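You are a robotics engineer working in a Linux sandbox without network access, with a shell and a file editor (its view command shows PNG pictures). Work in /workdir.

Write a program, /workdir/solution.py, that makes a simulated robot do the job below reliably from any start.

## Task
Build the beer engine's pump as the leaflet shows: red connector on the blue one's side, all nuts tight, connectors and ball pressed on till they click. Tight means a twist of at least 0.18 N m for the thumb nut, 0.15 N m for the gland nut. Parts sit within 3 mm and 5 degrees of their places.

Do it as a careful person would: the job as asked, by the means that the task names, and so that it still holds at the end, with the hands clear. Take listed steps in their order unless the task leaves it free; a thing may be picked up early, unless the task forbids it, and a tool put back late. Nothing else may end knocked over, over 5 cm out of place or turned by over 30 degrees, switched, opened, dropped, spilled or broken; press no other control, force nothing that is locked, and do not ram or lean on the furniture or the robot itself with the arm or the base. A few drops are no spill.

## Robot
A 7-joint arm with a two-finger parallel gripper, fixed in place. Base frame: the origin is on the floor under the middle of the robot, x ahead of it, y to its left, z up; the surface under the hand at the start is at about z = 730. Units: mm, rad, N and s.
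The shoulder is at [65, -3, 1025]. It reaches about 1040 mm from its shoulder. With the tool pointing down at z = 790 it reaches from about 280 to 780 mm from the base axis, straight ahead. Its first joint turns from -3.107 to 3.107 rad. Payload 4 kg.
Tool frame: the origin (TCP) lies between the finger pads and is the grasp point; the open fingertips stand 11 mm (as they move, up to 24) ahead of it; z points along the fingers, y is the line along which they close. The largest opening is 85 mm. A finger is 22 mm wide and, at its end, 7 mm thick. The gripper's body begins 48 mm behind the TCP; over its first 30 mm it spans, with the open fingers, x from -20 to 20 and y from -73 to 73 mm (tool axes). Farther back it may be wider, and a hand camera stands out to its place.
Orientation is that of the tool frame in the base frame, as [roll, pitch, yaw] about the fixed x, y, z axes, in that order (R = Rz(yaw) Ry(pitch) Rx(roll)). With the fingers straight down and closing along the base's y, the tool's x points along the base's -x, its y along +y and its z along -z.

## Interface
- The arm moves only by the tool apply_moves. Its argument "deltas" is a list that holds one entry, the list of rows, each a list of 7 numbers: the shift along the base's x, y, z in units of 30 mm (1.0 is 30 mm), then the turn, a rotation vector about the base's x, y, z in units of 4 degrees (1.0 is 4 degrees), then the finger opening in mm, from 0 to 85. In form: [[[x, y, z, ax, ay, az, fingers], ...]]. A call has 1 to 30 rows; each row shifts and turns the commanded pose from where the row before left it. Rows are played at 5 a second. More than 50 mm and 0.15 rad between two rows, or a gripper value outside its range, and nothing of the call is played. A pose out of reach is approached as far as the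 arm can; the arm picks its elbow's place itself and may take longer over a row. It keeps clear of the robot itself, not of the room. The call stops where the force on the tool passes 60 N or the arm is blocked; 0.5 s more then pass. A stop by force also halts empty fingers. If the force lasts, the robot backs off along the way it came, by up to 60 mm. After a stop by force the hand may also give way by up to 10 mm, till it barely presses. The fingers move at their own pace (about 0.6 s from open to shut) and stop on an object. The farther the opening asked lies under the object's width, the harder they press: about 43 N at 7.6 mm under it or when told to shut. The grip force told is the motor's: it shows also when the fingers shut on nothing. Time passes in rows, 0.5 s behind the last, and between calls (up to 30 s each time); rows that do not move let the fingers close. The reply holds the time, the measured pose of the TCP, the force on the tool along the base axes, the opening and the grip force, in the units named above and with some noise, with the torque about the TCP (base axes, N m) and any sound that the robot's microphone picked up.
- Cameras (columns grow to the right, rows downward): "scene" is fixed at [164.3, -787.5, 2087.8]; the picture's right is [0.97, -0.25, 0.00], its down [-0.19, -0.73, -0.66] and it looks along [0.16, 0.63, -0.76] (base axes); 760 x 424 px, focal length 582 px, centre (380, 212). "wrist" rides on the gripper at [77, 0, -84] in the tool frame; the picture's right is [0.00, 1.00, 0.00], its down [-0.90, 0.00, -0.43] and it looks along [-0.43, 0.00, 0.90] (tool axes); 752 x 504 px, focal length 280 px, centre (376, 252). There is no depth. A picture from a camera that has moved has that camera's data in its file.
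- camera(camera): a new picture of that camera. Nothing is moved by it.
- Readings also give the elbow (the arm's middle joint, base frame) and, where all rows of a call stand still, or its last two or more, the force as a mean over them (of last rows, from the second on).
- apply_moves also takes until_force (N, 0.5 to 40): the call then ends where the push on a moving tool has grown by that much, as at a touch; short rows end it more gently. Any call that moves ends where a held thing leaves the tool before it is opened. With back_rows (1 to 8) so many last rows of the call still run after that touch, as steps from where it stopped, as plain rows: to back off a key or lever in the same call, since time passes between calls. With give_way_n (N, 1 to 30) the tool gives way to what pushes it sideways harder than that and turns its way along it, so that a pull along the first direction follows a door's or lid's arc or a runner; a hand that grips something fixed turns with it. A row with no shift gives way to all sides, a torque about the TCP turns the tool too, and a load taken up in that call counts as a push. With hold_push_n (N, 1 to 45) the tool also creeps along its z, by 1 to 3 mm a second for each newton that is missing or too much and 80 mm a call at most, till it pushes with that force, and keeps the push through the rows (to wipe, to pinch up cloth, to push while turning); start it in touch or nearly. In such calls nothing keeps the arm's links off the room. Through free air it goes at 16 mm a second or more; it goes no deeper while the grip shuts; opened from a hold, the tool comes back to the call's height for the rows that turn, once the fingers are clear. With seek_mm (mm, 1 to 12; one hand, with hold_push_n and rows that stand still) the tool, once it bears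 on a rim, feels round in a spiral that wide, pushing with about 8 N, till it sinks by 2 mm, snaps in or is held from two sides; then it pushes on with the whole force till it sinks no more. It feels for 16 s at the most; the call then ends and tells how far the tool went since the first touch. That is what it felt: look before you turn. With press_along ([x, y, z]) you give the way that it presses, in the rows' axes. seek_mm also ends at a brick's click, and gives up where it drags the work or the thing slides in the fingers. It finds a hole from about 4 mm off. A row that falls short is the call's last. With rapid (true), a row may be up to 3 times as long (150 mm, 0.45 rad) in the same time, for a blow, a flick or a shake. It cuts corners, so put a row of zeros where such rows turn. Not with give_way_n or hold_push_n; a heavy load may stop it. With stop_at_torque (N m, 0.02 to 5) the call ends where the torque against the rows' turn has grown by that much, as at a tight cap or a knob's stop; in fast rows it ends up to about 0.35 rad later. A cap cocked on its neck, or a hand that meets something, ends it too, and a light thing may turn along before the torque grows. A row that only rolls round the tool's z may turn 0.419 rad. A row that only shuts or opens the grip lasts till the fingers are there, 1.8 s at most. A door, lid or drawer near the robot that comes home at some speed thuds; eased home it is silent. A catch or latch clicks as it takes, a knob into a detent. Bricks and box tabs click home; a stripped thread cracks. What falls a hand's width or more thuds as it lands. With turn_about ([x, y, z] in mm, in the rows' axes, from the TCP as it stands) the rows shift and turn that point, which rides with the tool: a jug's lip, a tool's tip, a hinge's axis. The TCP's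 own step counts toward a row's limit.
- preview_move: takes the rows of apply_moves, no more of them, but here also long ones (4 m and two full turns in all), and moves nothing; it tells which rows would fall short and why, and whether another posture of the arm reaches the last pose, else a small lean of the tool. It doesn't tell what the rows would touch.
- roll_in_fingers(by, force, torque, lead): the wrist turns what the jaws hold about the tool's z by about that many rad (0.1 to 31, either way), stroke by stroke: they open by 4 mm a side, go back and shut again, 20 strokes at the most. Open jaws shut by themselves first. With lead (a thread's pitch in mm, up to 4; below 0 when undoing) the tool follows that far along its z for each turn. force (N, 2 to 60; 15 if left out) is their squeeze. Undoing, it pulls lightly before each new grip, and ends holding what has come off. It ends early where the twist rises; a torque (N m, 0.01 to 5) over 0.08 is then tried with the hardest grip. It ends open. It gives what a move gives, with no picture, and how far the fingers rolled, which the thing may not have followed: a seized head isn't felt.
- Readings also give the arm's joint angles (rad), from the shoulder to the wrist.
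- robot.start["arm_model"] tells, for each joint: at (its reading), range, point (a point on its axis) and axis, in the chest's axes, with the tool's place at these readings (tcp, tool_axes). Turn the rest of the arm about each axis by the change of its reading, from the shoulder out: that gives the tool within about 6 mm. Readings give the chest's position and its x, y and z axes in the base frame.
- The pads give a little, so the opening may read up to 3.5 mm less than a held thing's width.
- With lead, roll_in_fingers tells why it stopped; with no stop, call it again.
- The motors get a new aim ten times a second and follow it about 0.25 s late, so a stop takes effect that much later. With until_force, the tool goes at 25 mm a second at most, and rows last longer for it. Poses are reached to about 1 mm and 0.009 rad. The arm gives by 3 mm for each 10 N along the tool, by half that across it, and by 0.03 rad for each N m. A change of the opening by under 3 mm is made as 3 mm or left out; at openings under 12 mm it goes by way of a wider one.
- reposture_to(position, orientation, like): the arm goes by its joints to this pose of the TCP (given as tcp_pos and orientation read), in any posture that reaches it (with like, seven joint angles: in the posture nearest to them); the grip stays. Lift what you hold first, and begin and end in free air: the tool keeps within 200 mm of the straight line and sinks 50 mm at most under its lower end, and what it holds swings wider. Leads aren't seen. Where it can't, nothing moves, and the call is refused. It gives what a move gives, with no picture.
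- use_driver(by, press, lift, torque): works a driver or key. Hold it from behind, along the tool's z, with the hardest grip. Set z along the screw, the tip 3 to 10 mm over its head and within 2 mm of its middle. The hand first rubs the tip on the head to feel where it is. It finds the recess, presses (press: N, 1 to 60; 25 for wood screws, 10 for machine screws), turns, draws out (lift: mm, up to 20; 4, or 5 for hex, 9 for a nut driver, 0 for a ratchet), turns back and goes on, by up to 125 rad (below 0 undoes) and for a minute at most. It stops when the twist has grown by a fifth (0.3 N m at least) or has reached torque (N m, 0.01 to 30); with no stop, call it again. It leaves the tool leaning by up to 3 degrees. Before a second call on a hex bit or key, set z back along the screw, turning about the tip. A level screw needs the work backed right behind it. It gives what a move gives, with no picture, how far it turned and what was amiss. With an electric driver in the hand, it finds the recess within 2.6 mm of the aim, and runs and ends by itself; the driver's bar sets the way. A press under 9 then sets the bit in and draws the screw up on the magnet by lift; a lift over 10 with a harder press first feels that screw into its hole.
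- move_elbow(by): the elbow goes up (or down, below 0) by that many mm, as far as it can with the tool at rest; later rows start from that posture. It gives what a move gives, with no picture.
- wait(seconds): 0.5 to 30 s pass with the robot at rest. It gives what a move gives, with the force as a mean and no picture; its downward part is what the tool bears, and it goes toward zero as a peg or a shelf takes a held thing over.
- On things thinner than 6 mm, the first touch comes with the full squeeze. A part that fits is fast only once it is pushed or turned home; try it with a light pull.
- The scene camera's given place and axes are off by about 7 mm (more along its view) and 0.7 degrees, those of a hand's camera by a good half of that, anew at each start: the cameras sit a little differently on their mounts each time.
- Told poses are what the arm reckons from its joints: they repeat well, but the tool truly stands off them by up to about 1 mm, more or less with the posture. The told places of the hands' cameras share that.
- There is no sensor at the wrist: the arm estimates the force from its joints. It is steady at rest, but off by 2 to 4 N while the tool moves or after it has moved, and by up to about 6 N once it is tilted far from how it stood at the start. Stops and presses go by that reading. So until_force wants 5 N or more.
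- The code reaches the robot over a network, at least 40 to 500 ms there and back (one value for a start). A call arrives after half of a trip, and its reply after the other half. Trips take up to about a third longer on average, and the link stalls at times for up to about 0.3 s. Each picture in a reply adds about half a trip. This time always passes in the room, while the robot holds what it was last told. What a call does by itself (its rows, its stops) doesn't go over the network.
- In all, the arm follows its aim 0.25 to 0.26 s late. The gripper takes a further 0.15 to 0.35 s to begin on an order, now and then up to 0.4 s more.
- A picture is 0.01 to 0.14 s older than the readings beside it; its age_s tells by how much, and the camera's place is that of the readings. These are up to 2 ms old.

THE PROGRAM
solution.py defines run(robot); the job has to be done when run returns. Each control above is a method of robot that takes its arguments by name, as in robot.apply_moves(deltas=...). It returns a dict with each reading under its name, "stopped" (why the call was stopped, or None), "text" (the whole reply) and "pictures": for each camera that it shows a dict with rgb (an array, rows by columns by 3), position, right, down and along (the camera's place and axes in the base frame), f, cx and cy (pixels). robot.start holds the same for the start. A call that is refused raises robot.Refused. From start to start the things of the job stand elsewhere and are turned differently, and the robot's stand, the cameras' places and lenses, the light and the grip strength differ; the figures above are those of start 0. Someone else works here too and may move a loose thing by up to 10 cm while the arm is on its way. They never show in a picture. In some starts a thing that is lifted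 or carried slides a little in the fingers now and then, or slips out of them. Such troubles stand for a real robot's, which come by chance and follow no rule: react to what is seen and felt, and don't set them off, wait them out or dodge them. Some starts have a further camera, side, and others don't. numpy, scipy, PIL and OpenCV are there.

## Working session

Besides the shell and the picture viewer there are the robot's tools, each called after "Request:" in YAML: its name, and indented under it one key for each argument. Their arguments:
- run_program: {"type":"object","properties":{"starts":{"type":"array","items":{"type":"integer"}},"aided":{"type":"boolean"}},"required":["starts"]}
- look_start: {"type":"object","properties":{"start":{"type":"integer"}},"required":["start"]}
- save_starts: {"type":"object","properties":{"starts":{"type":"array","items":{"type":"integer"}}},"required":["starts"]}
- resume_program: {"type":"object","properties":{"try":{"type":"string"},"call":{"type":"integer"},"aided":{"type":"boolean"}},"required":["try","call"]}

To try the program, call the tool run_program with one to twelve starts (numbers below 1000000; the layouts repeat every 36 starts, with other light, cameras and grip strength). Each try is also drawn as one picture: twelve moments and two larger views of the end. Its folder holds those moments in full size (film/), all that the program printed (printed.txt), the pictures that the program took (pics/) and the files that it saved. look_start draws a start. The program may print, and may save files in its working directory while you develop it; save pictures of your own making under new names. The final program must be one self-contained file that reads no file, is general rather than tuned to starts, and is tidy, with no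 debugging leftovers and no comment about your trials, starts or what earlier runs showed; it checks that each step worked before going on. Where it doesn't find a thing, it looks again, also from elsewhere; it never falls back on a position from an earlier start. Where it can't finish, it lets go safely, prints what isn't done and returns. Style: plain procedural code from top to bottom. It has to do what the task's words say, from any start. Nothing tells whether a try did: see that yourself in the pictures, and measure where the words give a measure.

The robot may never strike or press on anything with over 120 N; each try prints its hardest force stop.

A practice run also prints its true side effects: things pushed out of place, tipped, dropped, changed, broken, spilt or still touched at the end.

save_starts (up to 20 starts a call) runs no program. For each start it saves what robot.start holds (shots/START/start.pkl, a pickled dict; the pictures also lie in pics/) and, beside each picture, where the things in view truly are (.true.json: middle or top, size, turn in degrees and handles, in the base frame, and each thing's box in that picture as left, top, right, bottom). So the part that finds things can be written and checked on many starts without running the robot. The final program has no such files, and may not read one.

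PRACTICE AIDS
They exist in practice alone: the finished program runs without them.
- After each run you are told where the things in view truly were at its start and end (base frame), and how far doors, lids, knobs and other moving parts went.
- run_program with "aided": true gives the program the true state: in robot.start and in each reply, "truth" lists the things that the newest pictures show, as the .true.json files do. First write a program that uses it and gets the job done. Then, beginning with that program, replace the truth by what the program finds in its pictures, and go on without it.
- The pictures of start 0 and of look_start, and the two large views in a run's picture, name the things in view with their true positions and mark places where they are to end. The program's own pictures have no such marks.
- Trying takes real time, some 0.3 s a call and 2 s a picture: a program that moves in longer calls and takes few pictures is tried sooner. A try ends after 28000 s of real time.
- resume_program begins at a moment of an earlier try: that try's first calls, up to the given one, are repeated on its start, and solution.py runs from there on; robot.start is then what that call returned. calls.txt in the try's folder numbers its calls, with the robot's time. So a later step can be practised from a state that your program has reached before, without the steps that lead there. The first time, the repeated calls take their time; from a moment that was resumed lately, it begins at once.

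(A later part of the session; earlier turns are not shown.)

```bash
cd /workdir; ls; wc -l src/*.py; cat dev/build.sh; cat src/d_search.py
```

```text
dev
pics
runs
shots
solution.py
src
src_028
src_029
start0
tab.py
  352 src/a_motion.py
  104 src/b_shapes.py
  210 src/c_vision.py
  184 src/d_search.py
  442 src/e_handling.py
  439 src/f_steps.py
 1731 total
cd /workdir; cat src/[a-f]_*.py dev/overlay.py $1 > solution.py; python3 -c "import ast;ast.parse(open('solution.py').read())" && wc -l solution.py

# ---------------------------------------------------------------- finding things

def tint(light):
    return np.stack([light[..., 0] - light[..., 1], light[..., 2] - light[..., 1], light.mean(-1)], -1)


def likeness(tints, kind):
    colour = np.array(COLOURS[kind], np.float32)
    alike = np.exp(-0.5 * (((tints - room["tint"] - colour[:3]) / colour[3:]) ** 2).sum(-1))
    glaring = kind in ("paper", "base", "piston", "top block", "thumb nut")
    return np.maximum(alike, np.float32(0.7 * glaring) * (tints[..., 2] > np.log(240)))


def cells(middle, span, size, height):
    steps = np.arange(-span, span + 1, size)
    return np.stack(np.meshgrid(middle[0] + steps, middle[1] + steps, [TABLE + height]), -1)[:, :, 0].astype(np.float32)


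def tints_at(views, points, screens=()):
    """The colour that the views show at these points, near views counting most; far off where none shows it."""
    total, weights = np.zeros(points.shape, np.float32), np.full(points.shape[:-1], 1e-9, np.float32)
    for view in views:
        pixels = project(view, points)
        weight = read(view["clear"], pixels) * (300 / np.linalg.norm(points - view["eye"], axis=-1)) ** 5
        if screens:
            near = (weight > 0) & (np.linalg.norm(points - screens[0][1], axis=-1) < 200)
            weight[near] *= 0.01 + in_sight(view, points[near], screens) if near.any() else 1
        total += light_at(view, pixels) * weight[..., None]
        weights += weight
    return tint(total / weights[..., None])


def best_views(views, p, count, screens):
    """The views that show a point best."""
    around = p + np.array([[8, 0, 0], [-8, 0, 0], [0, 8, 0], [0, -8, 0]])
    seen = [view for view in views if in_sight(view, around).all() and in_sight(view, around, screens).sum() > 1]
    return sorted(seen, key=lambda view: np.linalg.norm(view["eye"] - p))[:count]


def agreement(views, shape, p, R, shifts, screens=()):
    """For each shift of a placed shape, how well the grain of the pictures runs along its edges."""
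    total, count = np.zeros(len(shifts)), 1e-9
    for view in views:
        points, along = edges_in(view, shape, p, R, screens, 4.0)
        if len(points):
            placed = points @ R.T + p
            n = across(view, placed, along @ R.T)[1]
            for first in range(0, len(shifts), 256):
                some = slice(first, first + 256)
                grain = read(view["grain"], project(view, placed + shifts[some, None]))
                total[some] += grain[..., 0] @ (n[:, 0] ** 2 - n[:, 1] ** 2) + grain[..., 1] @ (2 * n[:, 0] * n[:, 1])
            count += len(points)
    return total / count


def paint(views, kind, p, R, screens=()):
    """How well the pictures show a part's colour at this pose."""
    inner, outer, height = FACES[kind]
    points = np.array([r * heading(a) + UP * height for a in np.arange(0, 6.28, 0.3) for r in np.linspace(inner, outer, 3)])
    points = points @ R.T + p
    shares = []
    for view in views:
        seen = points[in_sight(view, points, screens)]
        if len(seen) > 8:
            shares.append(likeness(tint(light_at(view, project(view, seen))), kind).mean())
    return np.mean(shares) if shares else 0.0


def resting_poses(name, spot):
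    """The poses in which a part may rest on a spot."""
    kind = kind_of(name)
    turned = [about_z(yaw) for yaw in (np.arange(0, 6.28, 0.12) if kind in ("base", "top block") else [0])]
    poses = [(spot, R) for R in turned]
    if kind in CLICKING or kind in LYING and name in fallen:
        tilt, height, middle, _ = LYING[kind]
        axes = [about_z(yaw) @ turn([0, tilt, 0]) for yaw in np.arange(0, 6.28, 0.04 if kind == "piston" else 0.26)]
        poses += [(spot + UP * height - R[:, 2] * middle, R) for R in axes]
    if kind in OVERTURNING and name in fallen:
        poses += [(spot + UP * height_of(kind), R @ turn([0, np.pi, 0])) for R in turned[:14]]
    return poses


def foot_of(kind, p, R):
    """The spot on which a part rests."""
    middle = p + R[:, 2] * (LYING[kind][2] if stance(R) == "lying" else 0)
    return np.array([middle[0], middle[1], floor_at(middle)])


def refit(name, p, R, views, shaded=False):
    """Fits a loose part anew. Gives its pose and how sure that is; in the hand's shade its colour counts less."""
    kind, others = kind_of(name), screens_but(name)
    turns = 0.1 if kind in ("base", "top block") or stance(R) == "lying" else 0
    p, R, share = fit(SHAPES[kind], p, R, views, [4, 4, 0, 0, 0, turns], others)
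    if SHAPES[kind] is CONNECTOR and stance(R) == "lying":
        other_way = fit(CONNECTOR, p + R[:, 2] * 2 * LYING[kind][2], about_z(np.pi) @ R, views, [4, 4, 0, 0, 0, turns], others)
        if other_way[2] > share + 0.02:
            p, R, share = other_way
    if kind == "top block" and stance(R) == "standing":
        R = max((R @ about_z(quarter * np.pi / 2) for quarter in range(4)),
                key=lambda Q: agreement(views, [NIPPLE], p, Q, np.zeros((1, 3)), others)[0])
    least = 0.78 if shaded or kind in ("barrel", "piston") and name in fallen else 0.6 * (name in fallen)
    return p, R, share * np.clip(0.1 + 2.5 * paint(views, kind, p, R, others), least, 1.0)


def sure_enough(kind, sure):
    return sure > {"barrel": 0.36, "ball": 0.5}.get(kind, 0.42)


def search(name, views, middle, span, layers=None):
    """Where the views show this part within span of middle. Gives its pose and how sure that is."""
    kind, others, grid = kind_of(name), screens_but(name), cells(middle, span, 2.5, 0)
    inner, outer, height = FACES[kind]
    height = 10 if height < 15 or kind in CLICKING else 20
    if name in fallen:
        grid[..., 2] = floor_at(grid)
    layers = {} if layers is None else layers
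    if height not in layers:
        layers[height] = tints_at(views, grid + np.float32(UP * height), others)
    big = kind in ("base", "top block")
    out = np.linalg.norm(cells([0, 0], 125 if big else 50, 2.5, 0)[..., :2], axis=2)
    face, around = (out >= inner - 1) & (out <= outer + 1), abs(out - (2.3 * outer if big else outer + 16)) < 4
    score = cv2.filter2D(likeness(layers[height], kind), -1, face / face.sum() - around / around.sum())
    bench = cv2.filter2D(likeness(layers[height], "bench"), -1, around / around.sum())
    score *= np.sqrt(np.maximum(bench, 0.2 * (name in fallen)))
    score *= cv2.fillConvexPoly(np.zeros(score.shape, np.uint8), ((room["outline"] - grid[0, 0, :2]) / 2.5).astype(np.int32), 1)
    shifts = cells([0, 0], *((18, 3) if big or kind == "barrel" else (10, 2)), -TABLE).reshape(-1, 3)
    taken, found = obstacles(name), [(None, None, 0.0)]
    while len(found) < 7 and score.max() > 0.02 and found[-1][2] < 0.66:
        row, col = np.unravel_index(score.argmax(), score.shape)
        cv2.circle(score, (int(col), int(row)), int(max(outer, 16) / 2.5), 0.0, -1)
        spot = grid[row, col].astype(float)
        if gap_to(spot[None] + UP * 5, taken) < 3:
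            continue
        near, poses = best_views(views, spot + UP * height, 4, others), resting_poses(name, spot)
        scores = np.array([agreement(near[:3], SHAPES[kind], p, R, shifts, others) for p, R in poses])
        fits = [refit(name, poses[i][0] + shifts[scores[i].argmax()], poses[i][1], near)
                for i in np.argsort(-scores.max(1))[:5]]
        p, R, sure = max(fits, key=lambda one: one[2])
        found.append((p, R, sure * (gap_to(foot_of(kind, p, R)[None] + UP * 5, taken) >= 3)))
    return max(found, key=lambda one: one[2])


def learn_bench(views):
    """The bench top's colour is the commonest one in front of the robot."""
    points = np.array([polar(a, r, TABLE) for a in np.arange(-0.1, 1.0, 0.03) for r in range(380, 680, 15)])
    tints = tints_at(views, points)
    alike = (abs(tints[:, None] - tints) < [0.02, 0.02, 0.2]).all(2)
    room["tint"] = np.median(tints[alike[alike.sum(1).argmax()]], 0)


def map_room(views):
    """Finds the bench's outline, and the leaflet and the carton on it."""
    grid = cells([550, 170], 850, 5, 0)
    tints = tints_at(views, grid)
    bench = cv2.morphologyEx((likeness(tints, "bench") > 0.3).astype(np.uint8), cv2.MORPH_OPEN, np.ones((3, 3)))
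    _, labels = cv2.connectedComponents(bench)
    ahead = labels[(bench > 0) & (np.linalg.norm(grid[..., :2] - [450, 200], axis=2) < 250)]
    bench = labels == np.bincount(ahead).argmax()
    hull = cv2.convexHull(cv2.findNonZero(bench.astype(np.uint8)))
    inside = cv2.fillConvexPoly(np.zeros(bench.shape, np.uint8), hull, 1)
    room["outline"] = np.ascontiguousarray(grid[hull[:, 0, 1], hull[:, 0, 0], :2])
    paper = likeness(tints, "paper").astype(np.float32)
    offsets = cells([0, 0], 260, 5, 0)
    best = (0.0,)
    for yaw in np.arange(-0.6, 1.6, 0.02):
        deep, side = offsets @ heading(yaw), abs(offsets @ heading(yaw + np.pi / 2))
        sheet = (deep > 0) & (deep < 30) & (side < 210)
        front = (deep > -22) & (deep < -4) & (side < 210) | (deep > -22) & (deep < 8) & (side > 222) & (side < 255)
        score = (cv2.filter2D(paper * inside, -1, sheet / sheet.sum())
                 * cv2.filter2D(bench.astype(np.float32), -1, front / front.sum()))
        if score.max() > best[0]:
            best = (score.max(), grid.reshape(-1, 3)[score.argmax()], yaw)
    room["columns"] = []
    if best[0] > 0.35:
        _, foot, yaw = best
        room["columns"] = [column(foot + heading(yaw) * (deep + 100), 2 * deep + 30, 0, (103, 222), yaw)
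                           for deep in range(0, 135, 15)]
    brown = cv2.morphologyEx((likeness(tints, "carton") > 0.3).astype(np.uint8), cv2.MORPH_OPEN, np.ones((9, 9)))
    count, labels = cv2.connectedComponents(brown)
    for label in range(1, count):
        if (cv2.erode(inside, np.ones((5, 5))) * (labels == label)).sum() > 30:
            middle, size, degrees = cv2.minAreaRect(np.ascontiguousarray(grid[labels == label][:, :2]))
            room["columns"].append(column(middle, 105, 8, np.array(size) / 2, np.radians(degrees)))
```

```bash
cd /workdir; cat src/e_handling.py
```

```text
# ---------------------------------------------------------------- what stands where

def on_pump(x, y, height):
    return pump["p"] + pump["R"] @ [x, y, height]


def pump_parts(but=None):
    """The base and the fitted parts, each as kind, place and axes."""
    places = {"base": (0, 0, 0), **pump["fitted"]} if "p" in pump else {}
    return [(kind_of(name), on_pump(*place), pump["R"]) for name, place in places.items() if name != but]


def screens_but(name):
    """The placed shapes that may hide a part: the pump and what the hand holds."""
    parts = pump_parts(name) + ([(kind_of(arm["held"]), *held_pose())] if arm["held"] else [])
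    return [(SHAPES[kind], p, R) for kind, p, R in parts]


def floor_at(points):
    """The z of the table under these points, or of a flat face of the pump where there is one."""
    z = np.full(points.shape[:-1], TABLE)
    for kind, p, R in pump_parts():
        x, y, _ = np.moveaxis((points - p) @ R, -1, 0)
        for _, x0, x1, y0, y1, _, high in (piece for piece in SHAPES[kind] if piece[0] == "slab"):
            z = np.where((x0 < x) & (x < x1) & (y0 < y) & (y < y1), np.maximum(z, p[2] + high), z)
    return z


def columns_of(kind, p, R):
    columns = []
    for what, *size in SHAPES[kind]:
        if what == "slab":
            middle, half = p + R @ np.add(size[1::2], size[0::2]) / 2, np.subtract(size[1::2], size[0::2]) / 2
            columns.append(column(middle, middle[2] - TABLE + half[2] + 1.5, 0.5, half, np.arctan2(R[1, 0], R[0, 0])))
        elif what == "globe":
            middle = p + R[:, 2] * size[1]
            columns.append(column(middle, middle[2] - TABLE + size[0], size[0]))
        elif what != "rim":
            radius, low, high, x, y = size
            a, b = p + R @ [x, y, low], p + R @ [x, y, high]
            if stance(R) != "lying":
                columns.append(column(b, max(a[2], b[2]) - TABLE + 2, radius + 0.3))
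            else:
                columns.append(column((a + b) / 2, max(a[2], b[2]) - TABLE + radius, 0, ((high - low) / 2, radius),
                                      np.arctan2(R[1, 2], R[0, 2])))
    return columns


def obstacles(but=None):
    parts = pump_parts(but) + [(kind_of(name), *pose) for name, pose in things.items() if name not in (but, arm["held"], "base")]
    return room["columns"] + [one for part in parts for one in columns_of(*part)]


def stray_columns():
    """Columns that cover wherever a loose part may have been put meanwhile."""
    return [[*one[:3], one[3] + 100, *one[4:]] for name, pose in things.items() if name != arm["held"]
            for one in columns_of(kind_of(name), *pose)]


def held_pose():
    t, Q = arm["hold"]
    return arm["p"] + arm["R"] @ t, arm["R"] @ Q


def load_points():
    """Points on the held part, in the tool frame."""
    if not arm["held"]:
        return np.zeros((0, 3))
    t, Q = arm["hold"]
    shape = SHAPES[kind_of(arm["held"])]
    return np.vstack([outline(shape, eye, 6)[0] for eye in (Q[2] * 500 + 1, -Q[2] * 500 + 1)] + [np.zeros(3)]) @ Q.T + t


# ---------------------------------------------------------------- looking about

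def viewpoint(target, distance, yaw, lean=0.0, back=0.23):
    """The pose from which the camera sees the target, back rad off the fingers' direction."""
    R = hand_axes(yaw, lean)
    return target - R @ [77 - distance * np.sin(back), 0, distance * np.cos(back) - 84], R


def look_from(poses, grip=None):
    """A view from each of these poses that can be taken up, raised where something stands in the way."""
    views = []
    for p, R in poses:
        skin, columns = np.vstack([hand_points(85 if grip is None else grip), load_points()]) @ R.T, obstacles()
        p = next((q for q in (drawn_in(p, R, p[2] + up) for up in range(0, 300, 10))
                  if gap_to(skin + q, columns) > 20 and reachable(q, R)), None)
        if p is not None:
            try:
                travel(p, R, grip)
            except Trouble:
                if arm["held"] or np.linalg.norm(arm["force"]) > 25:
                    raise
            views.append(look())
    return views


def sweep():
    """Views of the whole bench from fairly near."""
    poses = []
    for r, lean, angles in ((660, 0.35, np.arange(1.6, -0.9, -0.3)), (430, 0.25, np.arange(-0.8, 1.6, 0.4))):
        poses += [(polar(a, r, TABLE + 240), hand_axes(a, lean)) for a in angles
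                  if cv2.pointPolygonTest(room["outline"], tuple(polar(a, r + 40, 0)[:2]), False) > 0]
    return look_from(poses, 85)


def look_round(spot, distance, swings):
    """Views of a spot from these sides."""
    lean = np.clip((distance_out(spot) - 550) / 500, 0, 0.6)
    return look_from([viewpoint(spot, distance, bearing(spot) + swing, lean) for swing in swings], 85)


def find(name):
    """Looks for a part round about its last place, then all over the bench, and makes sure of it from near."""
    kind = kind_of(name)
    spots = [things.pop(name)[0]] if name in things else []
    spots += [fallen[name], pump["p"]] if name in fallen else []
    for spot in spots + [None]:
        views = sweep() if spot is None else look_round(spot, 330, (-1.8, -0.6, 0.6, 1.8) if name in fallen else (-0.6, 0.6))
        p, R, sure = search(name, views, *IN_REACH) if spot is None else search(name, views, spot, 220)
        if sure > 0.3 and name != "base":
            things[name] = p, R
            views = look_round(foot_of(kind, p, R), 170 + height_of(kind) / 2, (-1.2, 0, 1.2))
            del things[name]
            p, R, sure = max(refit(name, p, R, views), search(name, views, p, 170), key=lambda one: one[2])
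        if sure_enough(kind, sure):
            things[name] = p, R
            return
    fallen.setdefault(name, spots[0] if spots else pump["p"])
    raise Trouble("it is not to be found")


def confirm(name, views):
    """Fits a part anew to these views. Tells whether it still is about where it was."""
    kind = kind_of(name)
    p, R, sure = refit(name, *things[name], views, True)
    if not sure_enough(kind, sure):
        elsewhere = search(name, views, things[name][0], 170)
        if sure_enough(kind, elsewhere[2] - 0.05) and elsewhere[2] > sure + 0.2:
            p, R, sure = elsewhere
        if sure < 0.33:
            find(name)
            return False
    same = np.linalg.norm(p - things[name][0]) < 4 and np.linalg.norm(R - things[name][1]) < 0.2
    things[name] = p, R
    return same


# ---------------------------------------------------------------- taking and setting down

ROUND = np.radians(np.arange(0, 360, 10))
FAR_LEANS = (0.0, 0.2, -0.2, 0.35, -0.35, 0.5, 0.62, 0.74, 0.85, 0.95)


def standing_hold(kind, lean):
    """Where a standing part's bottom lies in the tool frame when it is taken with this lean."""
    tip, _, width, _ = GRIPS[kind]
    x = -np.clip(lean / 0.3, -1, 1) * 6.6
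    up = np.array([np.sin(lean), 0, -np.cos(lean)])
    return np.array([x, 0, finger_reach(width)]) - up * (tip + (11 - abs(x)) * abs(np.sin(lean)))


def standing_grasps(kind, pose, lean):
    """Ways to take a standing part: the tool's pose, the opening before, the width held."""
    for yaw in ROUND + np.arctan2(pose[1][1, 0], pose[1][0, 0]):
        R = hand_axes(yaw, lean)
        yield pose[0] - R @ standing_hold(kind, lean), R, GRIPS[kind][1], GRIPS[kind][2]


def low_grasp(point, room_under, yaw, lean, width):
    """A grasp round a point of a toppled part, with the fingertips as deep as the room under it allows."""
    R, height = hand_axes(yaw, lean), room_under - 1.2
    x = -np.clip(lean / 0.6, -1, 1) * (11 - min(height / 1.35, 6))
    deep = (height - (11 - abs(x)) * abs(np.sin(lean))) / np.cos(lean)
    return point - R @ [x, 0, finger_reach(width) - min(deep, 12)], R, width + 18, width


def lying_grasp(kind, pose, lean, swing):
    """A way to take a lying part, the camera turned by swing from its top end: by its sides or by its ends."""
    p, A = pose
    along, width = (height_of(kind) / 2, height_of(kind)) if abs(np.sin(swing)) > 0.7 else (LYING[kind][3], GRIPS[kind][2])
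    point = p + A[:, 2] * along
    return low_grasp(point, point[2] - floor_at(point), np.arctan2(A[1, 2], A[0, 2]) + swing, lean, width)


def grasps(kind, pose, lean):
    """The ways to take a part with this lean, however it rests."""
    if stance(pose[1]) == "standing":
        return list(standing_grasps(kind, pose, lean))
    if stance(pose[1]) == "overturned":
        width, deep = OVERTURNING[kind]
        return [low_grasp(pose[0] - UP * deep / 2 + 3 * lean * heading(yaw), deep / 2, yaw, lean, width) for yaw in ROUND]
    swings = [0, np.pi] + [np.pi / 2, -np.pi / 2] * (20 < height_of(kind) < 45)
    swings += [0.25, -0.25, np.pi + 0.25, np.pi - 0.25] * (kind in CLICKING and lean > 0.3)
    return [lying_grasp(kind, pose, lean, swing) for swing in swings]


def best_pose(choices, columns, headroom, least=2.0):
    """Of these choices (place, axes, opening, ...), the clearest one within reach, or None."""
    best, most = None, -np.inf
    for choice in choices:
        p, R, opening = choice[:3]
        if reachable(p, R) and reachable(p + UP * headroom, R):
            gap, (joints, stretch) = hand_gap(p, R, opening, columns), joints_for(p, R)
            failures = sum(np.linalg.norm(p - q) < 150 and np.linalg.norm(R - Q) < 0.4 for q, Q in arm["failed poses"])
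            worth = min(gap, 12) - abs(joints[4:]) @ [2, 0, 1] - max(stretch - 705, 0) / 10 - 20 * failures
            if gap > least and worth > most:
                best, most = choice, worth
    return best


def best_grasp(name, pose, choices):
    kind = kind_of(name)
    own = [one for one in columns_of(kind, *pose) if kind in ("base", "top block")
           and one[3] > 1 and np.hypot(one[0] - pose[0][0], one[1] - pose[0][1]) > 9]
    floor = TABLE if kind == "base" else floor_at(pose[0])
    columns = [one for one in obstacles(name) + own if one[2] > floor + 2]
    return best_pose(choices, columns, 65 if kind in ("barrel", "piston") else 40)


def any_grasp(name):
    for lean in FAR_LEANS:
        grasp = best_grasp(name, things[name], grasps(kind_of(name), things[name], lean))
        if grasp:
            return grasp
    return None


def check_hold(view):
    """Makes sure that the held part is still in the fingers. Gives its pose as the view shows it, and how well."""
    name, kind = arm["held"], kind_of(arm["held"])
    slack, reaches = (1.5, (5, 3, 2, 1.2, 1)) if kind in RINGS else (0.7, (3, 2, 1.2, 1))
    p, R, share = fit(SHAPES[kind], *held_pose(), [view], [slack, slack, 0, 0, 0, 0.03 * (kind == "top block")], (), reaches)
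    if kind in RINGS and share < 0.45:
        fallen[name] = arm["p"] * [1, 1, 0] + UP * TABLE
        raise Trouble("it does not show on the fingers")
    if kind not in RINGS and (arm["width"] < arm["held width"] - 4 or arm["reply"]["grip_force"] < 0.8):
        fallen[name] = arm["p"] * [1, 1, 0] + UP * TABLE
        arm["held"] = None
        del things[name]
        raise Trouble("it slipped out of the fingers")
    return p, R, share


def follow_slide(view):
    """Measures the hold anew where the part has slid or turned a little in the fingers. More than that is trouble."""
    kind, firm = kind_of(arm["held"]), check_hold(view)
    shape, (p, R), square = SHAPES[kind], held_pose(), kind == "top block"
    near = max((fit(shape, firm[0] - UP * down, about_z(spin) @ R, [view], [0.7, 0.7, 2, 0.02, 0.02, 0.05 * square], (), (3, 2, 1.2, 1))
                for down in (0, 3, 6) for spin in ((0, -0.08, 0.08) if square else (0,))), key=lambda one: one[2])
    shifts = np.array([[x, 0, z] for x in range(-10, 11) for z in range(-10, 11)]) @ arm["R"].T
    pads = arm["p"] + arm["R"][:, 2] * 18
    tipped = [(pads + T @ (p - pads), T @ R) for T in (turn(arm["R"][:, 1] * a) for a in np.arange(-0.32, 0.33, 0.08))]
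    scores = np.array([agreement([view], shape, q, Q, shifts) for q, Q in tipped])
    i, j = np.unravel_index(scores.argmax(), scores.shape)
    far = fit(shape, tipped[i][0] + shifts[j], tipped[i][1], [view], [2, 2, 2, 0.04, 0.04, 0.05 * square], (), (3, 2, 1.2, 1))
    q, Q, share = far if far[2] > near[2] + 0.2 else near
    if share < 0.65 * arm["held share"] or np.linalg.norm(q - p) > 9 or Q[:, 2] @ R[:, 2] < np.cos(0.08):
        raise Trouble("it has slid in the fingers")
    if np.linalg.norm(q - p) > 2.6 or square and np.linalg.norm(q - p) + 40 * np.linalg.norm(Q - R) > 1.6:
        arm["hold"] = (q - arm["p"]) @ arm["R"], arm["R"].T @ Q


def take(name, choose):
    """Looks at a part, grips it by the grasp that choose() gives, and lifts it. False where there is no grasp."""
    kind = kind_of(name)
    for _ in range(6):
        grasp = choose()
        if grasp is None:
            return False
        p, R, opening, width = grasp
        t, Q = (things[name][0] - p) @ R, R.T @ things[name][1]
        views = (look_from([(p - R[:, 2] * 125, R)], opening)
                 or look_from([viewpoint(things[name][0], 220, yaw_of(R), 0.3)], opening)
                 or look_from([viewpoint(things[name][0], 300, bearing(p), 0.4)], opening))
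        if not confirm(name, views):
            continue
        over = max(one[2] for one in columns_of(kind, *things[name])) + finger_reach(opening) + 16 - p[2]
        travel(drawn_in(things[name][0] - R @ t, R, p[2] + min(over, 60)), R)
        views.append(look())
        if not (confirm(name, views[-1:]) and confirm(name, views)):
            continue
        R = things[name][1] @ Q.T
        p = things[name][0] - R @ t
        if move(p + UP * 3, R, step=10, until_force=12):
            rise(40)
            continue
        settle(p + UP * 3, R)
        shift(-UP * 3)
        set_grip(width - SOFT[kind] if kind in SOFT else 0)
        pause()
        if abs(arm["width"] - width) > 4 or arm["reply"]["grip_force"] < 1 and kind not in RINGS:
            set_grip(opening)
            rise(40)
            find(name)
            continue
        arm["held"], arm["held width"], arm["opening"] = name, arm["width"], opening
        middle = (things[name][0] - arm["p"]) @ arm["R"]
        arm["hold"] = np.array([t[0] if kind in RINGS else middle[0], t[1], middle[2]]), Q
        if kind != "base":
            shift(UP * 28, step=7)
            p, R, arm["held share"] = check_hold(look())
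            arm["hold"] = (p - arm["p"]) @ arm["R"], arm["R"].T @ R
        return True
    raise Trouble("it could not be gripped")


def hand_for(p, R):
    """The tool's pose that gives the held part this pose."""
    t, Q = arm["hold"]
    return p - R @ Q.T @ t, R @ Q.T


def levelled(Q, least=-np.pi):
    """The axes of a part held as Q, with the camera toward the base's x and the tool leant to set the part upright."""
    return hand_axes(0, max(np.arctan2(Q[0, 2], -Q[2, 2]), least)) @ Q


def let_go(opening, by=40, back=0):
    """Opens the fingers and lifts them; from under a part that leans on them they first draw back."""
    arm["held"] = None
    set_grip(opening)
    if back:
        shift(-arm["R"][:, 2] * back, until_force=12)
    rise(by)


def free_spots(name, near):
    """Places on the bench with room round them, the better ones first."""
    columns = obstacles(name) + room["kept free"]
    size = max(one[3] + np.hypot(one[4], one[5]) for one in columns_of(kind_of(name), *things[name]))
    ranked = []
    for spot in (polar(a, r, TABLE) for r in range(380, 661, 20) for a in np.arange(-0.7, 1.5, 20 / r)):
        if cv2.pointPolygonTest(room["outline"], (spot[0], spot[1]), True) > size + 45:
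            gaps = np.array([gap_to(spot[None], [one], 200) for one in columns]) - size
            space = min((gaps - [0.4 * (one[2] - TABLE) for one in columns]).min(), 70)
            if gaps.min() > 12:
                ranked.append((space - 50 * (space < 10) - np.linalg.norm(spot - near) / 25
                               - abs(distance_out(spot) - 540) / 12, spot))
    return [spot for _, spot in sorted(ranked, key=lambda one: -one[0])]


def set_down(axes, suits=lambda pose: True):
    """Sets the held part on a free spot, with one of these axes(spot), in a pose that suits."""
    name, (t, Q) = arm["held"], arm["hold"]
    columns, middle = obstacles(), height_of(kind_of(name)) / 2
    skin = hand_points(arm["width"])
    load = np.vstack([load_points(), skin[skin[:, 2] > 0] + [0, 0, 0.5]])
    for spot in free_spots(name, things[name][0])[:400]:
        choices = []
        for A in axes(spot):
            p, R = hand_for(spot - A[:, 2] * middle, A)
            p = p + UP * (TABLE - (load @ R[2]).min() - p[2])
            choices.append((p, R, arm["opening"], (p + R @ t, A)))
        choice = best_pose(choices, columns, 45, 4.0)
        if choice and suits(choice[3]):
            break
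    else:
        return False
    p, R, opening, pose = choice
    travel(p + UP * 20, R)
    move(p + UP * 5, step=8, until_force=8) or shift(-UP * 6, step=1.5, until_force=6)
    things[name] = pose
    let_go(opening, back=75 * (name == "top block" and stance(pose[1]) == "lying"))
    return True


def as_held(spot):
    """The held part's axes as they were on the bench, turned every way."""
    return [about_z(yaw) @ things[arm["held"]][1] for yaw in ROUND]


def take_anyhow(name):
    """Takes a part by any grasp; a neighbour that stands in the hand's way is put aside first."""
    for other in sorted(set(things) - {name}, key=lambda other: np.linalg.norm(things[other][0] - things[name][0])):
        if take(name, lambda: any_grasp(name)):
            return
        if np.linalg.norm(things[other][0] - things[name][0]) < 220 and take(other, lambda: any_grasp(other)):
            room["kept free"].append(column(things[name][0], 0, 150))
            done = set_down(as_held)
            room["kept free"].pop()
            if not done:
                raise Trouble("there is no room to clear the way")
    if not take(name, lambda: any_grasp(name)):
        raise Trouble("the hand cannot get at it")


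def move_aside(name, suits=lambda pose: True):
    """Takes a part in any way and sets it where it suits, or at least nearer to hand."""
    take_anyhow(name)
    if not (set_down(as_held, suits) or set_down(as_held)):
        raise Trouble("there is no room to set it down")


def raising_grasp(name, pose):
    """A slanting grasp from which a toppled part can be turned upright, or over its edge."""
    kind = kind_of(name)
    if stance(pose[1]) == "lying":
        return best_grasp(name, pose, [lying_grasp(kind, pose, 0.9, np.pi), lying_grasp(kind, pose, -0.68, 0)])
    return best_grasp(name, pose, grasps(kind, pose, 1.08)) if stance(pose[1]) == "overturned" else None


def stand_up(name):
    """Stands a toppled part on its bottom."""
    def top_to_robot(spot):
        A = things[name][1]
        return [about_z(bearing(spot) + np.pi + off - np.arctan2(A[1, 2], A[0, 2])) @ A for off in (0, 0.3, -0.3)]

    for _ in range(7):
        if stance(things[name][1]) == "standing":
            return
        if take(name, lambda: raising_grasp(name, things[name])):
            in_two_stages = stance(things[name][1]) == "overturned" and kind_of(name) in LYING
            raised = levelled(arm["hold"][1], -0.49 if in_two_stages else -0.81)
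            if set_down(lambda spot: [about_z(yaw) @ raised for yaw in ROUND]) and name not in CLICKING:
                find(name)
        elif stance(things[name][1]) != "standing":
            take_anyhow(name)
            if not set_down(top_to_robot, lambda pose: raising_grasp(name, pose)):
                set_down(as_held)
        if arm["held"]:
            raise Trouble("there is no room to set it down")
    raise Trouble("it could not be stood up")


def take_standing(name, lean, suits=lambda grasp: True):
    """Takes a part upright with this lean; first stands it up or brings it nearer where that is needed."""
    def grasp_at(pose):
        choices = [one for one in standing_grasps(kind_of(name), pose, lean) if suits((pose, one))]
        return best_grasp(name, pose, choices) if stance(pose[1]) == "standing" else None

    if name not in things:
        find(name)
    for _ in range(4):
        stand_up(name)
        if take(name, lambda: grasp_at(things[name])):
            return
        if stance(things[name][1]) == "standing":
            move_aside(name, grasp_at)
    raise Trouble("no grasp for it was found")
```

```bash
cd /workdir; cat src/f_steps.py
```

```text
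# ---------------------------------------------------------------- the pump

# The leaflet's steps: the part, its spot on the pump, the height at which its bottom meets the pump,
# and the height at which it ends.
STEPS = [("foot valve", (0, 0), 41, 26), ("bottom seal", (0, 0), 52, 26), ("barrel", (0, 0), 54, 34),
         ("piston", (0, 0), 130, 41), ("flap valve", (0, 0), 201, 63), ("top seal", (0, 0), 130, 123),
         ("top block", (0, 0), 201, 123.5)]
STEPS += [(f"thumb nut {n + 1}", STUDS[corner], 156, 144) for n, corner in enumerate((0, 2, 1, 3))]
STEPS += [("gland seal", (0, 0), 201, 158), ("gland nut", (0, 0), 201, 150), ("blue connector", INLET, 38, 26),
          ("red connector", OUTLET, 156, 144), ("ball", (0, 0), 201, 188)]
# The heights from which some parts fall into place, since the fingers cannot follow them.
DROPS = {"bottom seal": 35, "flap valve": 160, "top seal": 124}
ROD_END = [rod(5, 125, 146.3), rod(3.5, 146.3, 157.5)]
LEADS = {"thumb nut": 1.0, "gland nut": 1.5}
TWIST = 0.3


def refit_pump(views, slack=4.0):
    """Fits the base anew to these views. Gives how far it has shifted, or None where it does not show."""
    p, R, share = fit(SHAPES["base"], pump["p"], pump["R"], views, [slack, slack, 0, 0, 0, slack / 100], screens_but("base"))
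    if share < 0.4:
        return None
    moved = np.linalg.norm(p - pump["p"]) + 60 * np.linalg.norm(R - pump["R"])
    pump["p"], pump["R"] = p, R
    return moved


def inspect(height, swings=(-0.9, 0.9)):
    """Looks at the pump from two sides and takes its place from that; searches for it if it has been moved."""
    for distance in (190, 330, 420):
        a, grip = bearing(pump["p"]), None if arm["held"] else 60
        pump["views"] = look_from([viewpoint(on_pump(0, 0, height), distance, a + swing, 0, 0.33)
                                   for swing in sorted(swings, key=lambda s: abs(wrap(a + s - yaw_of(arm["R"]))))], grip)
        if refit_pump(pump["views"]) is not None:
            return
        shifts = cells([0, 0], 120, 3, -TABLE).reshape(-1, 3)
        turned = [about_z(a) @ pump["R"] for a in np.arange(-0.6, 0.61, 0.1)]
        scores = np.array([agreement(pump["views"], SHAPES["base"], pump["p"], R, shifts, screens_but("base")) for R in turned])
        i, j = np.unravel_index(scores.argmax(), scores.shape)
        before = pump["p"], pump["R"]
        pump["p"], pump["R"] = pump["p"] + shifts[j], turned[i]
        if refit_pump(pump["views"]) is not None:
            return
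        pump["p"], pump["R"] = before
    raise Trouble("the pump is not to be seen")


def survey():
    """Finds the bench, the base and the parts, and trims the camera's mount on the base."""
    rise(max(1090 - arm["p"][2], 1))
    things.clear()
    pump.pop("p", None)
    change_posture(polar(-0.45, 420, 1090), hand_axes(-0.45, 0.3))
    ring = [-0.45, 0, 0.45, 0.9, 1.35]
    views = look_from([(polar(a, 400, 1040), hand_axes(a, 0.5)) for a in ring]
                      + [(polar(a, 580, 1045), hand_axes(a, 0.65)) for a in ring[::-1]], 85)
    learn_bench(views)
    map_room(views)
    p, R, sure = search("base", views, [520, 200], 550)
    if sure < 0.36:
        views += sweep()
        p, R, sure = search("base", views, [520, 200], 550)
        if sure < 0.36:
            raise Trouble("the pump's base is not to be found")
    pump["p"], pump["R"] = p, R
    poses = [viewpoint(p + UP * 40, distance, bearing(p) + swing, lean) for swing, lean, distance in (
        (-2.6, 0, 380), (-1.57, 0, 300), (-0.7, 0.5, 370), (0, 0, 300), (0.7, 0.5, 330), (1.57, 0, 300), (2.6, 0, 320))]
    close = look_from([(np.array([*q[:2], max(q[2], TABLE + 215)]), Q) for q, Q in poses], 85)
    for tries_left in (1, 0):
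        trim = arm["trim"]
        p, R, share = fit(SHAPES["base"], p, R, close, [10, 10, 0, 0, 0, 0.1], reaches=(8, 6, 4, 3, 2, 1.5, 1.2, 1), trim=True)
        if share > 0.55:
            break
        if not tries_left:
            raise Trouble("the pump's base does not keep its place")
        arm["trim"] = trim
        inspect(40)
        close = look_from([(q + pump["p"] - p, Q) for q, Q in poses], 85)
        p, R = pump["p"], pump["R"]
    pump["p"], pump["R"], pump["views"] = p, R, close
    views = [aim_camera(view, arm["trim"]) for view in views + close]
    map_room(views)
    names = sorted((step[0] for step in STEPS), key=lambda name: name in ("barrel", "ball"))
    for more_views in (list, sweep):
        if len(things) < len(names):
            views, layers = views + more_views(), {}
            for name in (name for name in names if name not in things):
                p, R, sure = search(name, views, *IN_REACH, layers)
                if sure_enough(kind_of(name), sure):
                    things[name] = p, R


def within_reach(p, R):
    """Whether the hand can work on a pump that stands so."""
    a, tab = bearing(p), np.arctan2(R[1, 0], R[0, 0]) - np.pi / 2
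    poses = [(p + UP * 310, hand_axes(a))] + [(p + R @ [*stud, 222], hand_axes(a)) for stud in STUDS]
    blue = any(reachable(p + R @ [*INLET, 180], hand_axes(tab + off, -0.15)) for off in (0, 0.3, -0.3))
    return blue and all(reachable(*pose) for pose in poses)


def draw_base_nearer():
    """Where the base stands too far off, slides it nearer by as little as will do."""
    for _ in range(3):
        p, R = pump["p"], pump["R"]
        if within_reach(p, R):
            return
        choices = []
        for far, off, spin in np.ndindex(15, 7, 5):
            q, Q = p - (far + 1) * 10 * heading(bearing(p) + (off - 3) * 0.25), about_z((spin - 2) * 0.15) @ R
            if within_reach(q + 5 * heading(bearing(q)), Q):
                swept = [columns_of("base", (p + q) / 2, R)[0], columns_of("base", q, Q)[0]]
                rim_points = outline(SHAPES["base"][:1], UP * 999, 8)[0] @ Q.T + q
                blocking = [name for name, pose in things.items() if gap_to(
                    outline(SHAPES[kind_of(name)], pose[1][2] * 999 + 1, 8)[0] @ pose[1].T * [1, 1, 0] + pose[0] * [1, 1, 0]
                    + UP * TABLE, swept) < 14]
                if gap_to(rim_points, room["columns"]) > 10:
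                    choices.append((10 * far + 8 * abs(spin - 2) + 12 * len(blocking), q, Q, blocking))
        _, q, Q, blocking = min(choices, key=lambda one: one[0])
        room["kept free"] = columns_of("base", q, Q)
        for name in blocking:
            move_aside(name)
        room["kept free"] = []
        things["base"] = p, R
        gripped = take("base", lambda: any_grasp("base"))
        p, R = things.pop("base")
        if not gripped:
            raise Trouble("the hand cannot get at the base")
        arm["held"] = None
        move(*hand_for(q, Q), step=4)
        p, R = held_pose()
        pump["p"], pump["R"] = np.array([p[0], p[1], TABLE]), about_z(np.arctan2(R[1, 0], R[0, 0]))
        let_go(arm["opening"], 150)
        inspect(40)


def clear_pump():
    """Puts aside the parts that the hand could not get at once the pump has grown."""
    for n, (name, *_) in enumerate(STEPS):
        if name in things and np.linalg.norm(things[name][0] - pump["p"]) < 250:
            pump["fitted"] = {other: np.array([*spot, seat]) for other, spot, _, seat in STEPS[:n]}
            hemmed_in = any_grasp(name) is None
            pump["fitted"] = {}
            if hemmed_in and any_grasp(name):
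                move_aside(name)


# ---------------------------------------------------------------- fitting a part

def fitting_poses(kind, t, A, point, spins=None):
    """Tool poses that set a part, held with its bottom at t and the axes A, upright on a point of the pump."""
    if kind == "top block":
        axes = [pump["R"]]
    else:
        axes = [about_z(yaw) @ pump["R"] @ levelled(A) for yaw in ROUND]
    return [(point - B @ A.T @ t, B @ A.T, max(GRIPS[kind][2:])) for B in axes]


def best_fitting(kind, t, A, spot, entry, seat):
    """The tool's pose at the part's deepest point, with the hand turned clear of the pump."""
    point = on_pump(*spot, DROPS.get(kind, seat))
    columns = [one for one in obstacles() if np.hypot(one[0] - point[0], one[1] - point[1]) > 5 or one[4]]
    headroom = max(entry, 201 * (kind == "top seal")) + 25 - (point[2] - TABLE)
    return best_pose(fitting_poses(kind, t, A, point), columns, headroom, -0.5)


def take_to_fit(name, spot, entry, seat):
    """Takes a part with the least lean that lets the hand fit it."""
    kind = kind_of(name)
    if kind == "top block":
        return take_standing(name, 0, lambda both: best_fitting(
            kind, standing_hold(kind, 0), both[1][1].T @ both[0][1], spot, entry, seat))
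    for lean in (-0.15, -0.2, -0.1, -0.3, 0, -0.36) if kind == "blue connector" else (0, 0.15, 0.3):
        if best_fitting(kind, standing_hold(kind, lean), hand_axes(0, lean).T, spot, entry, seat):
            return take_standing(name, lean)
    raise Trouble("the hand has no room at the pump")


def sight(kind, spot, views):
    """Where the pictures show the thing that this part goes on or into, in the pump's own x and y."""
    if kind in ("piston", "top seal"):
        owner, shape, offset = "barrel", SHAPES["barrel"], (0, 0)
    elif kind == "red connector":
        owner, shape, offset = "top block", [NIPPLE], OUTLET
    elif kind == "thumb nut":
        owner, shape, offset = "base", [rod(2.5, 144, 154.8, *spot)], spot
    elif kind == "blue connector":
        owner, shape, offset = "base", [rod(4.6, 24.6, 36, *spot)], spot
    elif "piston" in pump["fitted"]:
        owner, shape, offset = "piston", ROD_END, (0, 0)
    else:
        owner, shape, offset = "base", [rod(20.2, 24.6, 38.4), rim(9.1, 38.4)], (0, 0)
    before = on_pump(*pump["fitted"].get(owner, (0, 0, 0)))
    p, _, share = fit(shape, before, pump["R"], views, [1.5, 1.5, 0, 0, 0, 0], screens_but(owner))
    place = ((p if share > 0.3 else before) - pump["p"]) @ pump["R"]
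    if owner != "base":
        pump["fitted"][owner] = place
    return place[:2] + offset


def height_held():
    return held_pose()[0][2] - TABLE


def hold_at(xy, height, step=12.0):
    """Sets the held part upright over a spot of the pump, its bottom at this height."""
    A = held_pose()[1]
    A = pump["R"] if arm["held"] == "top block" else turn(np.cross(A[:, 2], UP)) @ A
    p, R = hand_for(on_pump(*xy, height), A)
    if move(p, R, step=step, until_force=10):
        return False
    settle(p, R, arm["hold"][0])
    return True


def lower(height, force=7, step=3.0):
    """Lowers the held part till its bottom is at this height or it meets something."""
    shift(UP * (height - height_held()), step=step, until_force=force)
    return height_held()


def bring(name, spot, entry, seat):
    """Carries the held part over its spot and measures both. Gives the spot as it is seen."""
    kind = kind_of(name)
    for _ in range(3):
        pose = best_fitting(kind, *arm["hold"], spot, entry, seat)
        if pose is None:
            raise Trouble("the hand has no room at the pump")
        over = max(entry + 25, 165 if entry < 60 and spot == (0, 0) else 0, 215 * (kind == "top seal"))
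        travel(drawn_in(pose[0], pose[1], TABLE + over - (pose[1] @ arm["hold"][0])[2]), pose[1])
        view = look()
        follow_slide(view)
        before = pump["p"], pump["R"]
        moved = refit_pump([view])
        pump["p"], pump["R"] = before
        if kind == "top block" or moved is not None and moved < 4:
            break
        inspect(entry)
    views = pump["views"] + [view]
    xy = sight(kind, spot, views)
    if over > entry + 25:
        hold_at(xy, entry + 22, 20)
        views.append(look())
        follow_slide(views[-1])
        xy = sight(kind, spot, views)
    return xy


def feel_in(xy, start, aim, enough, force=7):
    """Lowers the held part from start toward aim; where it stops above enough, tries again a little to each side."""
    for n in range(20):
        off = 0.55 * np.sqrt(n) * heading(2.4 * n)[:2]
        if hold_at(xy + off, start) and lower(aim, force) < enough:
            return xy + off
        stuck = height_held()
        shift(UP * 4, step=4)
        start = min(start, stuck + 3)
        if n % 3 == 0:
            follow_slide(look())
    raise Trouble("it does not go on")


def screw_tight(kind):
    """Turns the nut between the fingers till its twist has risen. Gives how far the fingers rolled for that."""
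    rolled = 0.0
    for _ in range(8):
        reply = note(arm["robot"].roll_in_fingers(by=31, force=15, torque=TWIST, lead=LEADS[kind]), True)
        arm["grip"] = min(arm["width"], 85.0)
        rolled += reply["fingers rolled"]
        if "twist" in reply["text"]:
            return rolled
        if arm["width"] < GRIPS[kind][2] - 4:
            break
    return np.inf


def press(forces):
    """Presses down, harder each time, till a click is heard."""
    for force in forces:
        play([(arm["aim p"], arm["aim R"])] * 6, hold_push_n=force, press_along=[0, 0, -1])
        if arm["clicked"]:
            break
    shift(UP * np.clip(0.25 * arm["force"][2], 0, 10))


def seen_in_place(name, swings=(-0.9, 0.9)):
    """Looks where a fitted part has come to rest. Tells whether it shows on its seat."""
    kind, place = kind_of(name), pump["fitted"][name]
    inspect(min(place[2] + height_of(kind), 170), swings)
    views, others = pump["views"], screens_but(name)
    fits = [fit(SHAPES[kind], on_pump(*place) + UP * up, pump["R"], views, [1.5, 1.5, 2, 0.05, 0.05, 0.02], others, (3, 2, 1.2, 1))
            for up in (0, 4)]
    p, R, share = max(fits, key=lambda one: one[2])
    if share < 0.47 or kind in SOFT and paint(views, kind, p, R, others) < 0.15:
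        return False
    place[:2] = ((p - pump["p"]) @ pump["R"])[:2]
    return True


def tighten_again(name):
    """Grips a nut on the pump and turns it till it is tight. Tells whether it was so already."""
    kind, (x, y, seat) = kind_of(name), pump["fitted"][name]
    hold = standing_hold(kind, 0), hand_axes(0).T
    pose = best_fitting(kind, *hold, (x, y), seat + 5, seat)
    if pose is None:
        raise Trouble("the hand has no room at the pump")
    p, R, opening = pose
    travel(p + UP * 25, R, opening)
    pump["views"].append(look())
    p = on_pump(*sight(kind, (x, y), pump["views"]), seat) - R @ hold[0]
    if move(p, R, step=5, until_force=10):
        inspect(seat)
        raise Trouble("the hand does not get round it")
    settle(p, R)
    rolled = screw_tight(kind)
    let_go(opening, 30)
    if rolled == np.inf:
        raise Trouble("it does not get tight")
    return rolled < 1.5


def tighten_all(kind):
    """Goes round the nuts of a kind till none gives any more, since each lets the others loosen a little."""
    for _ in range(3):
        if all([tighten_again(name) for name in pump["fitted"] if kind_of(name) == kind]):
            break


def press_home(name):
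    """Presses on a part's top with the shut fingertips."""
    kind, (x, y, seat) = kind_of(name), pump["fitted"][name]
    top = on_pump(x, y, seat + height_of(kind))
    for lean in (0, -0.15, -0.3):
        axes = [hand_axes(yaw, lean) for yaw in ROUND + np.arctan2(pump["R"][1, 0], pump["R"][0, 0])]
        tip = np.array([-np.sign(lean) * 6, 0, finger_reach(0)])
        pose = best_pose([(top - R @ tip, R, 0) for R in axes], obstacles(name), 30, 0.0)
        if pose:
            travel(pose[0] + UP * 22, pose[1], 0)
            move(pose[0], step=3, until_force=7)
            press((20, 30, 40))
            return rise(25)
    raise Trouble("the hand has no room at the pump")


def put_on(name, spot, entry, seat):
    """Fetches a part, feels it into its place and makes it fast there."""
    kind = kind_of(name)
    take_to_fit(name, spot, entry, seat)
    xy = bring(name, spot, entry, seat)
    arm["clicked"] = False
    if kind in DROPS:
        xy = feel_in(xy, entry + 3, DROPS[kind], DROPS[kind] + 5, 6)
    elif kind == "top block":
        feel_in(xy, entry + 3, 153, 156, 8)
        xy = feel_in(np.zeros(2), 153, seat - 4, seat + 8, 10)
    elif kind in LEADS:
        xy = feel_in(xy, entry + 3, seat, seat + 9, 6)
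    elif kind in CLICKING:
        xy = feel_in(xy, entry + 3, seat, entry - 3.5, 8)
    else:
        xy = feel_in(xy, entry + 3, seat - 3, seat + (3.3 if kind == "barrel" else 8))
    if kind in CLICKING:
        press((18, 25))
    del things[name]
    pump["fitted"][name] = np.array([*xy, seat])
    arm["held"] = None
    if kind in LEADS:
        if np.linalg.norm(arm["hold"][0] - standing_hold(kind, 0)) > 2.5:
            R = hand_axes(yaw_of(arm["R"]))
            p = held_pose()[0] - R @ standing_hold(kind, 0)
            set_grip(GRIPS[kind][3])
            move(p, R)
            settle(p, R)
        screw_tight(kind)
    let_go(GRIPS[kind][3], 25)


def do_step(name, spot, entry, seat):
    """One step of the leaflet, with its checks."""
    kind = kind_of(name)
    if name not in pump["fitted"]:
        put_on(name, spot, entry, seat)
    if not (seen_in_place(name) or arm["clicked"] or seen_in_place(name, (-2.2, -0.75, 0.75, 2.2))):
        del pump["fitted"][name]
        fallen[name] = pump["p"]
        raise Trouble("it does not show in its place")
    if name in ("thumb nut 4", "gland nut"):
        tighten_all(kind)
    if kind in CLICKING and not arm["clicked"]:
        press_home(name)
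        if not arm["clicked"]:
            raise Trouble("it did not click")


# ---------------------------------------------------------------- the job

def free_hand():
    """Gets the hand clear and sets down what it still holds."""
    if not arm["held"] and arm["reply"]["grip_force"] > 3:
        set_grip(min(arm["width"] + 12, 85))
    rise(30)
    if arm["held"] and not set_down(as_held):
        raise Trouble("there is no room to set it down")
    room["kept free"] = []
    things.pop("base", None)


def persist(what, action, *arguments):
    """Tries an action a few times; after a mishap it frees the hand and finds what fell. Tells whether it came off."""
    for attempt in range(6):
        try:
            if attempt:
                free_hand()
                for name in [name for name in fallen if name not in things and name not in pump["fitted"]]:
                    find(name)
            action(*arguments)
            return True
        except Exception as trouble:
            print(f"{what}: {trouble}")
    return False


def run(robot):
    arm.update({"robot": robot, "held": None, "grip": 85.0, "clicked": False, "trim": np.zeros(6), "failed poses": []})
    pump.update({"fitted": {}})
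    room.update({"columns": [], "kept free": []})
    note(robot.start, True)
    not_done = [step[0] for step in STEPS]
    if persist("looking over the bench", survey):
        persist("drawing the base nearer", draw_base_nearer)
        persist("making room round the base", clear_pump)
        for name, *place in STEPS:
            if persist(name, do_step, name, *place):
                not_done.remove(name)
            elif name not in pump["fitted"]:
                break
    persist("freeing the hand", free_hand)
    persist("lifting the hand", rise, 70)
    print("Not done: " + ", ".join(not_done) if not_done else "The pump is built.")
```

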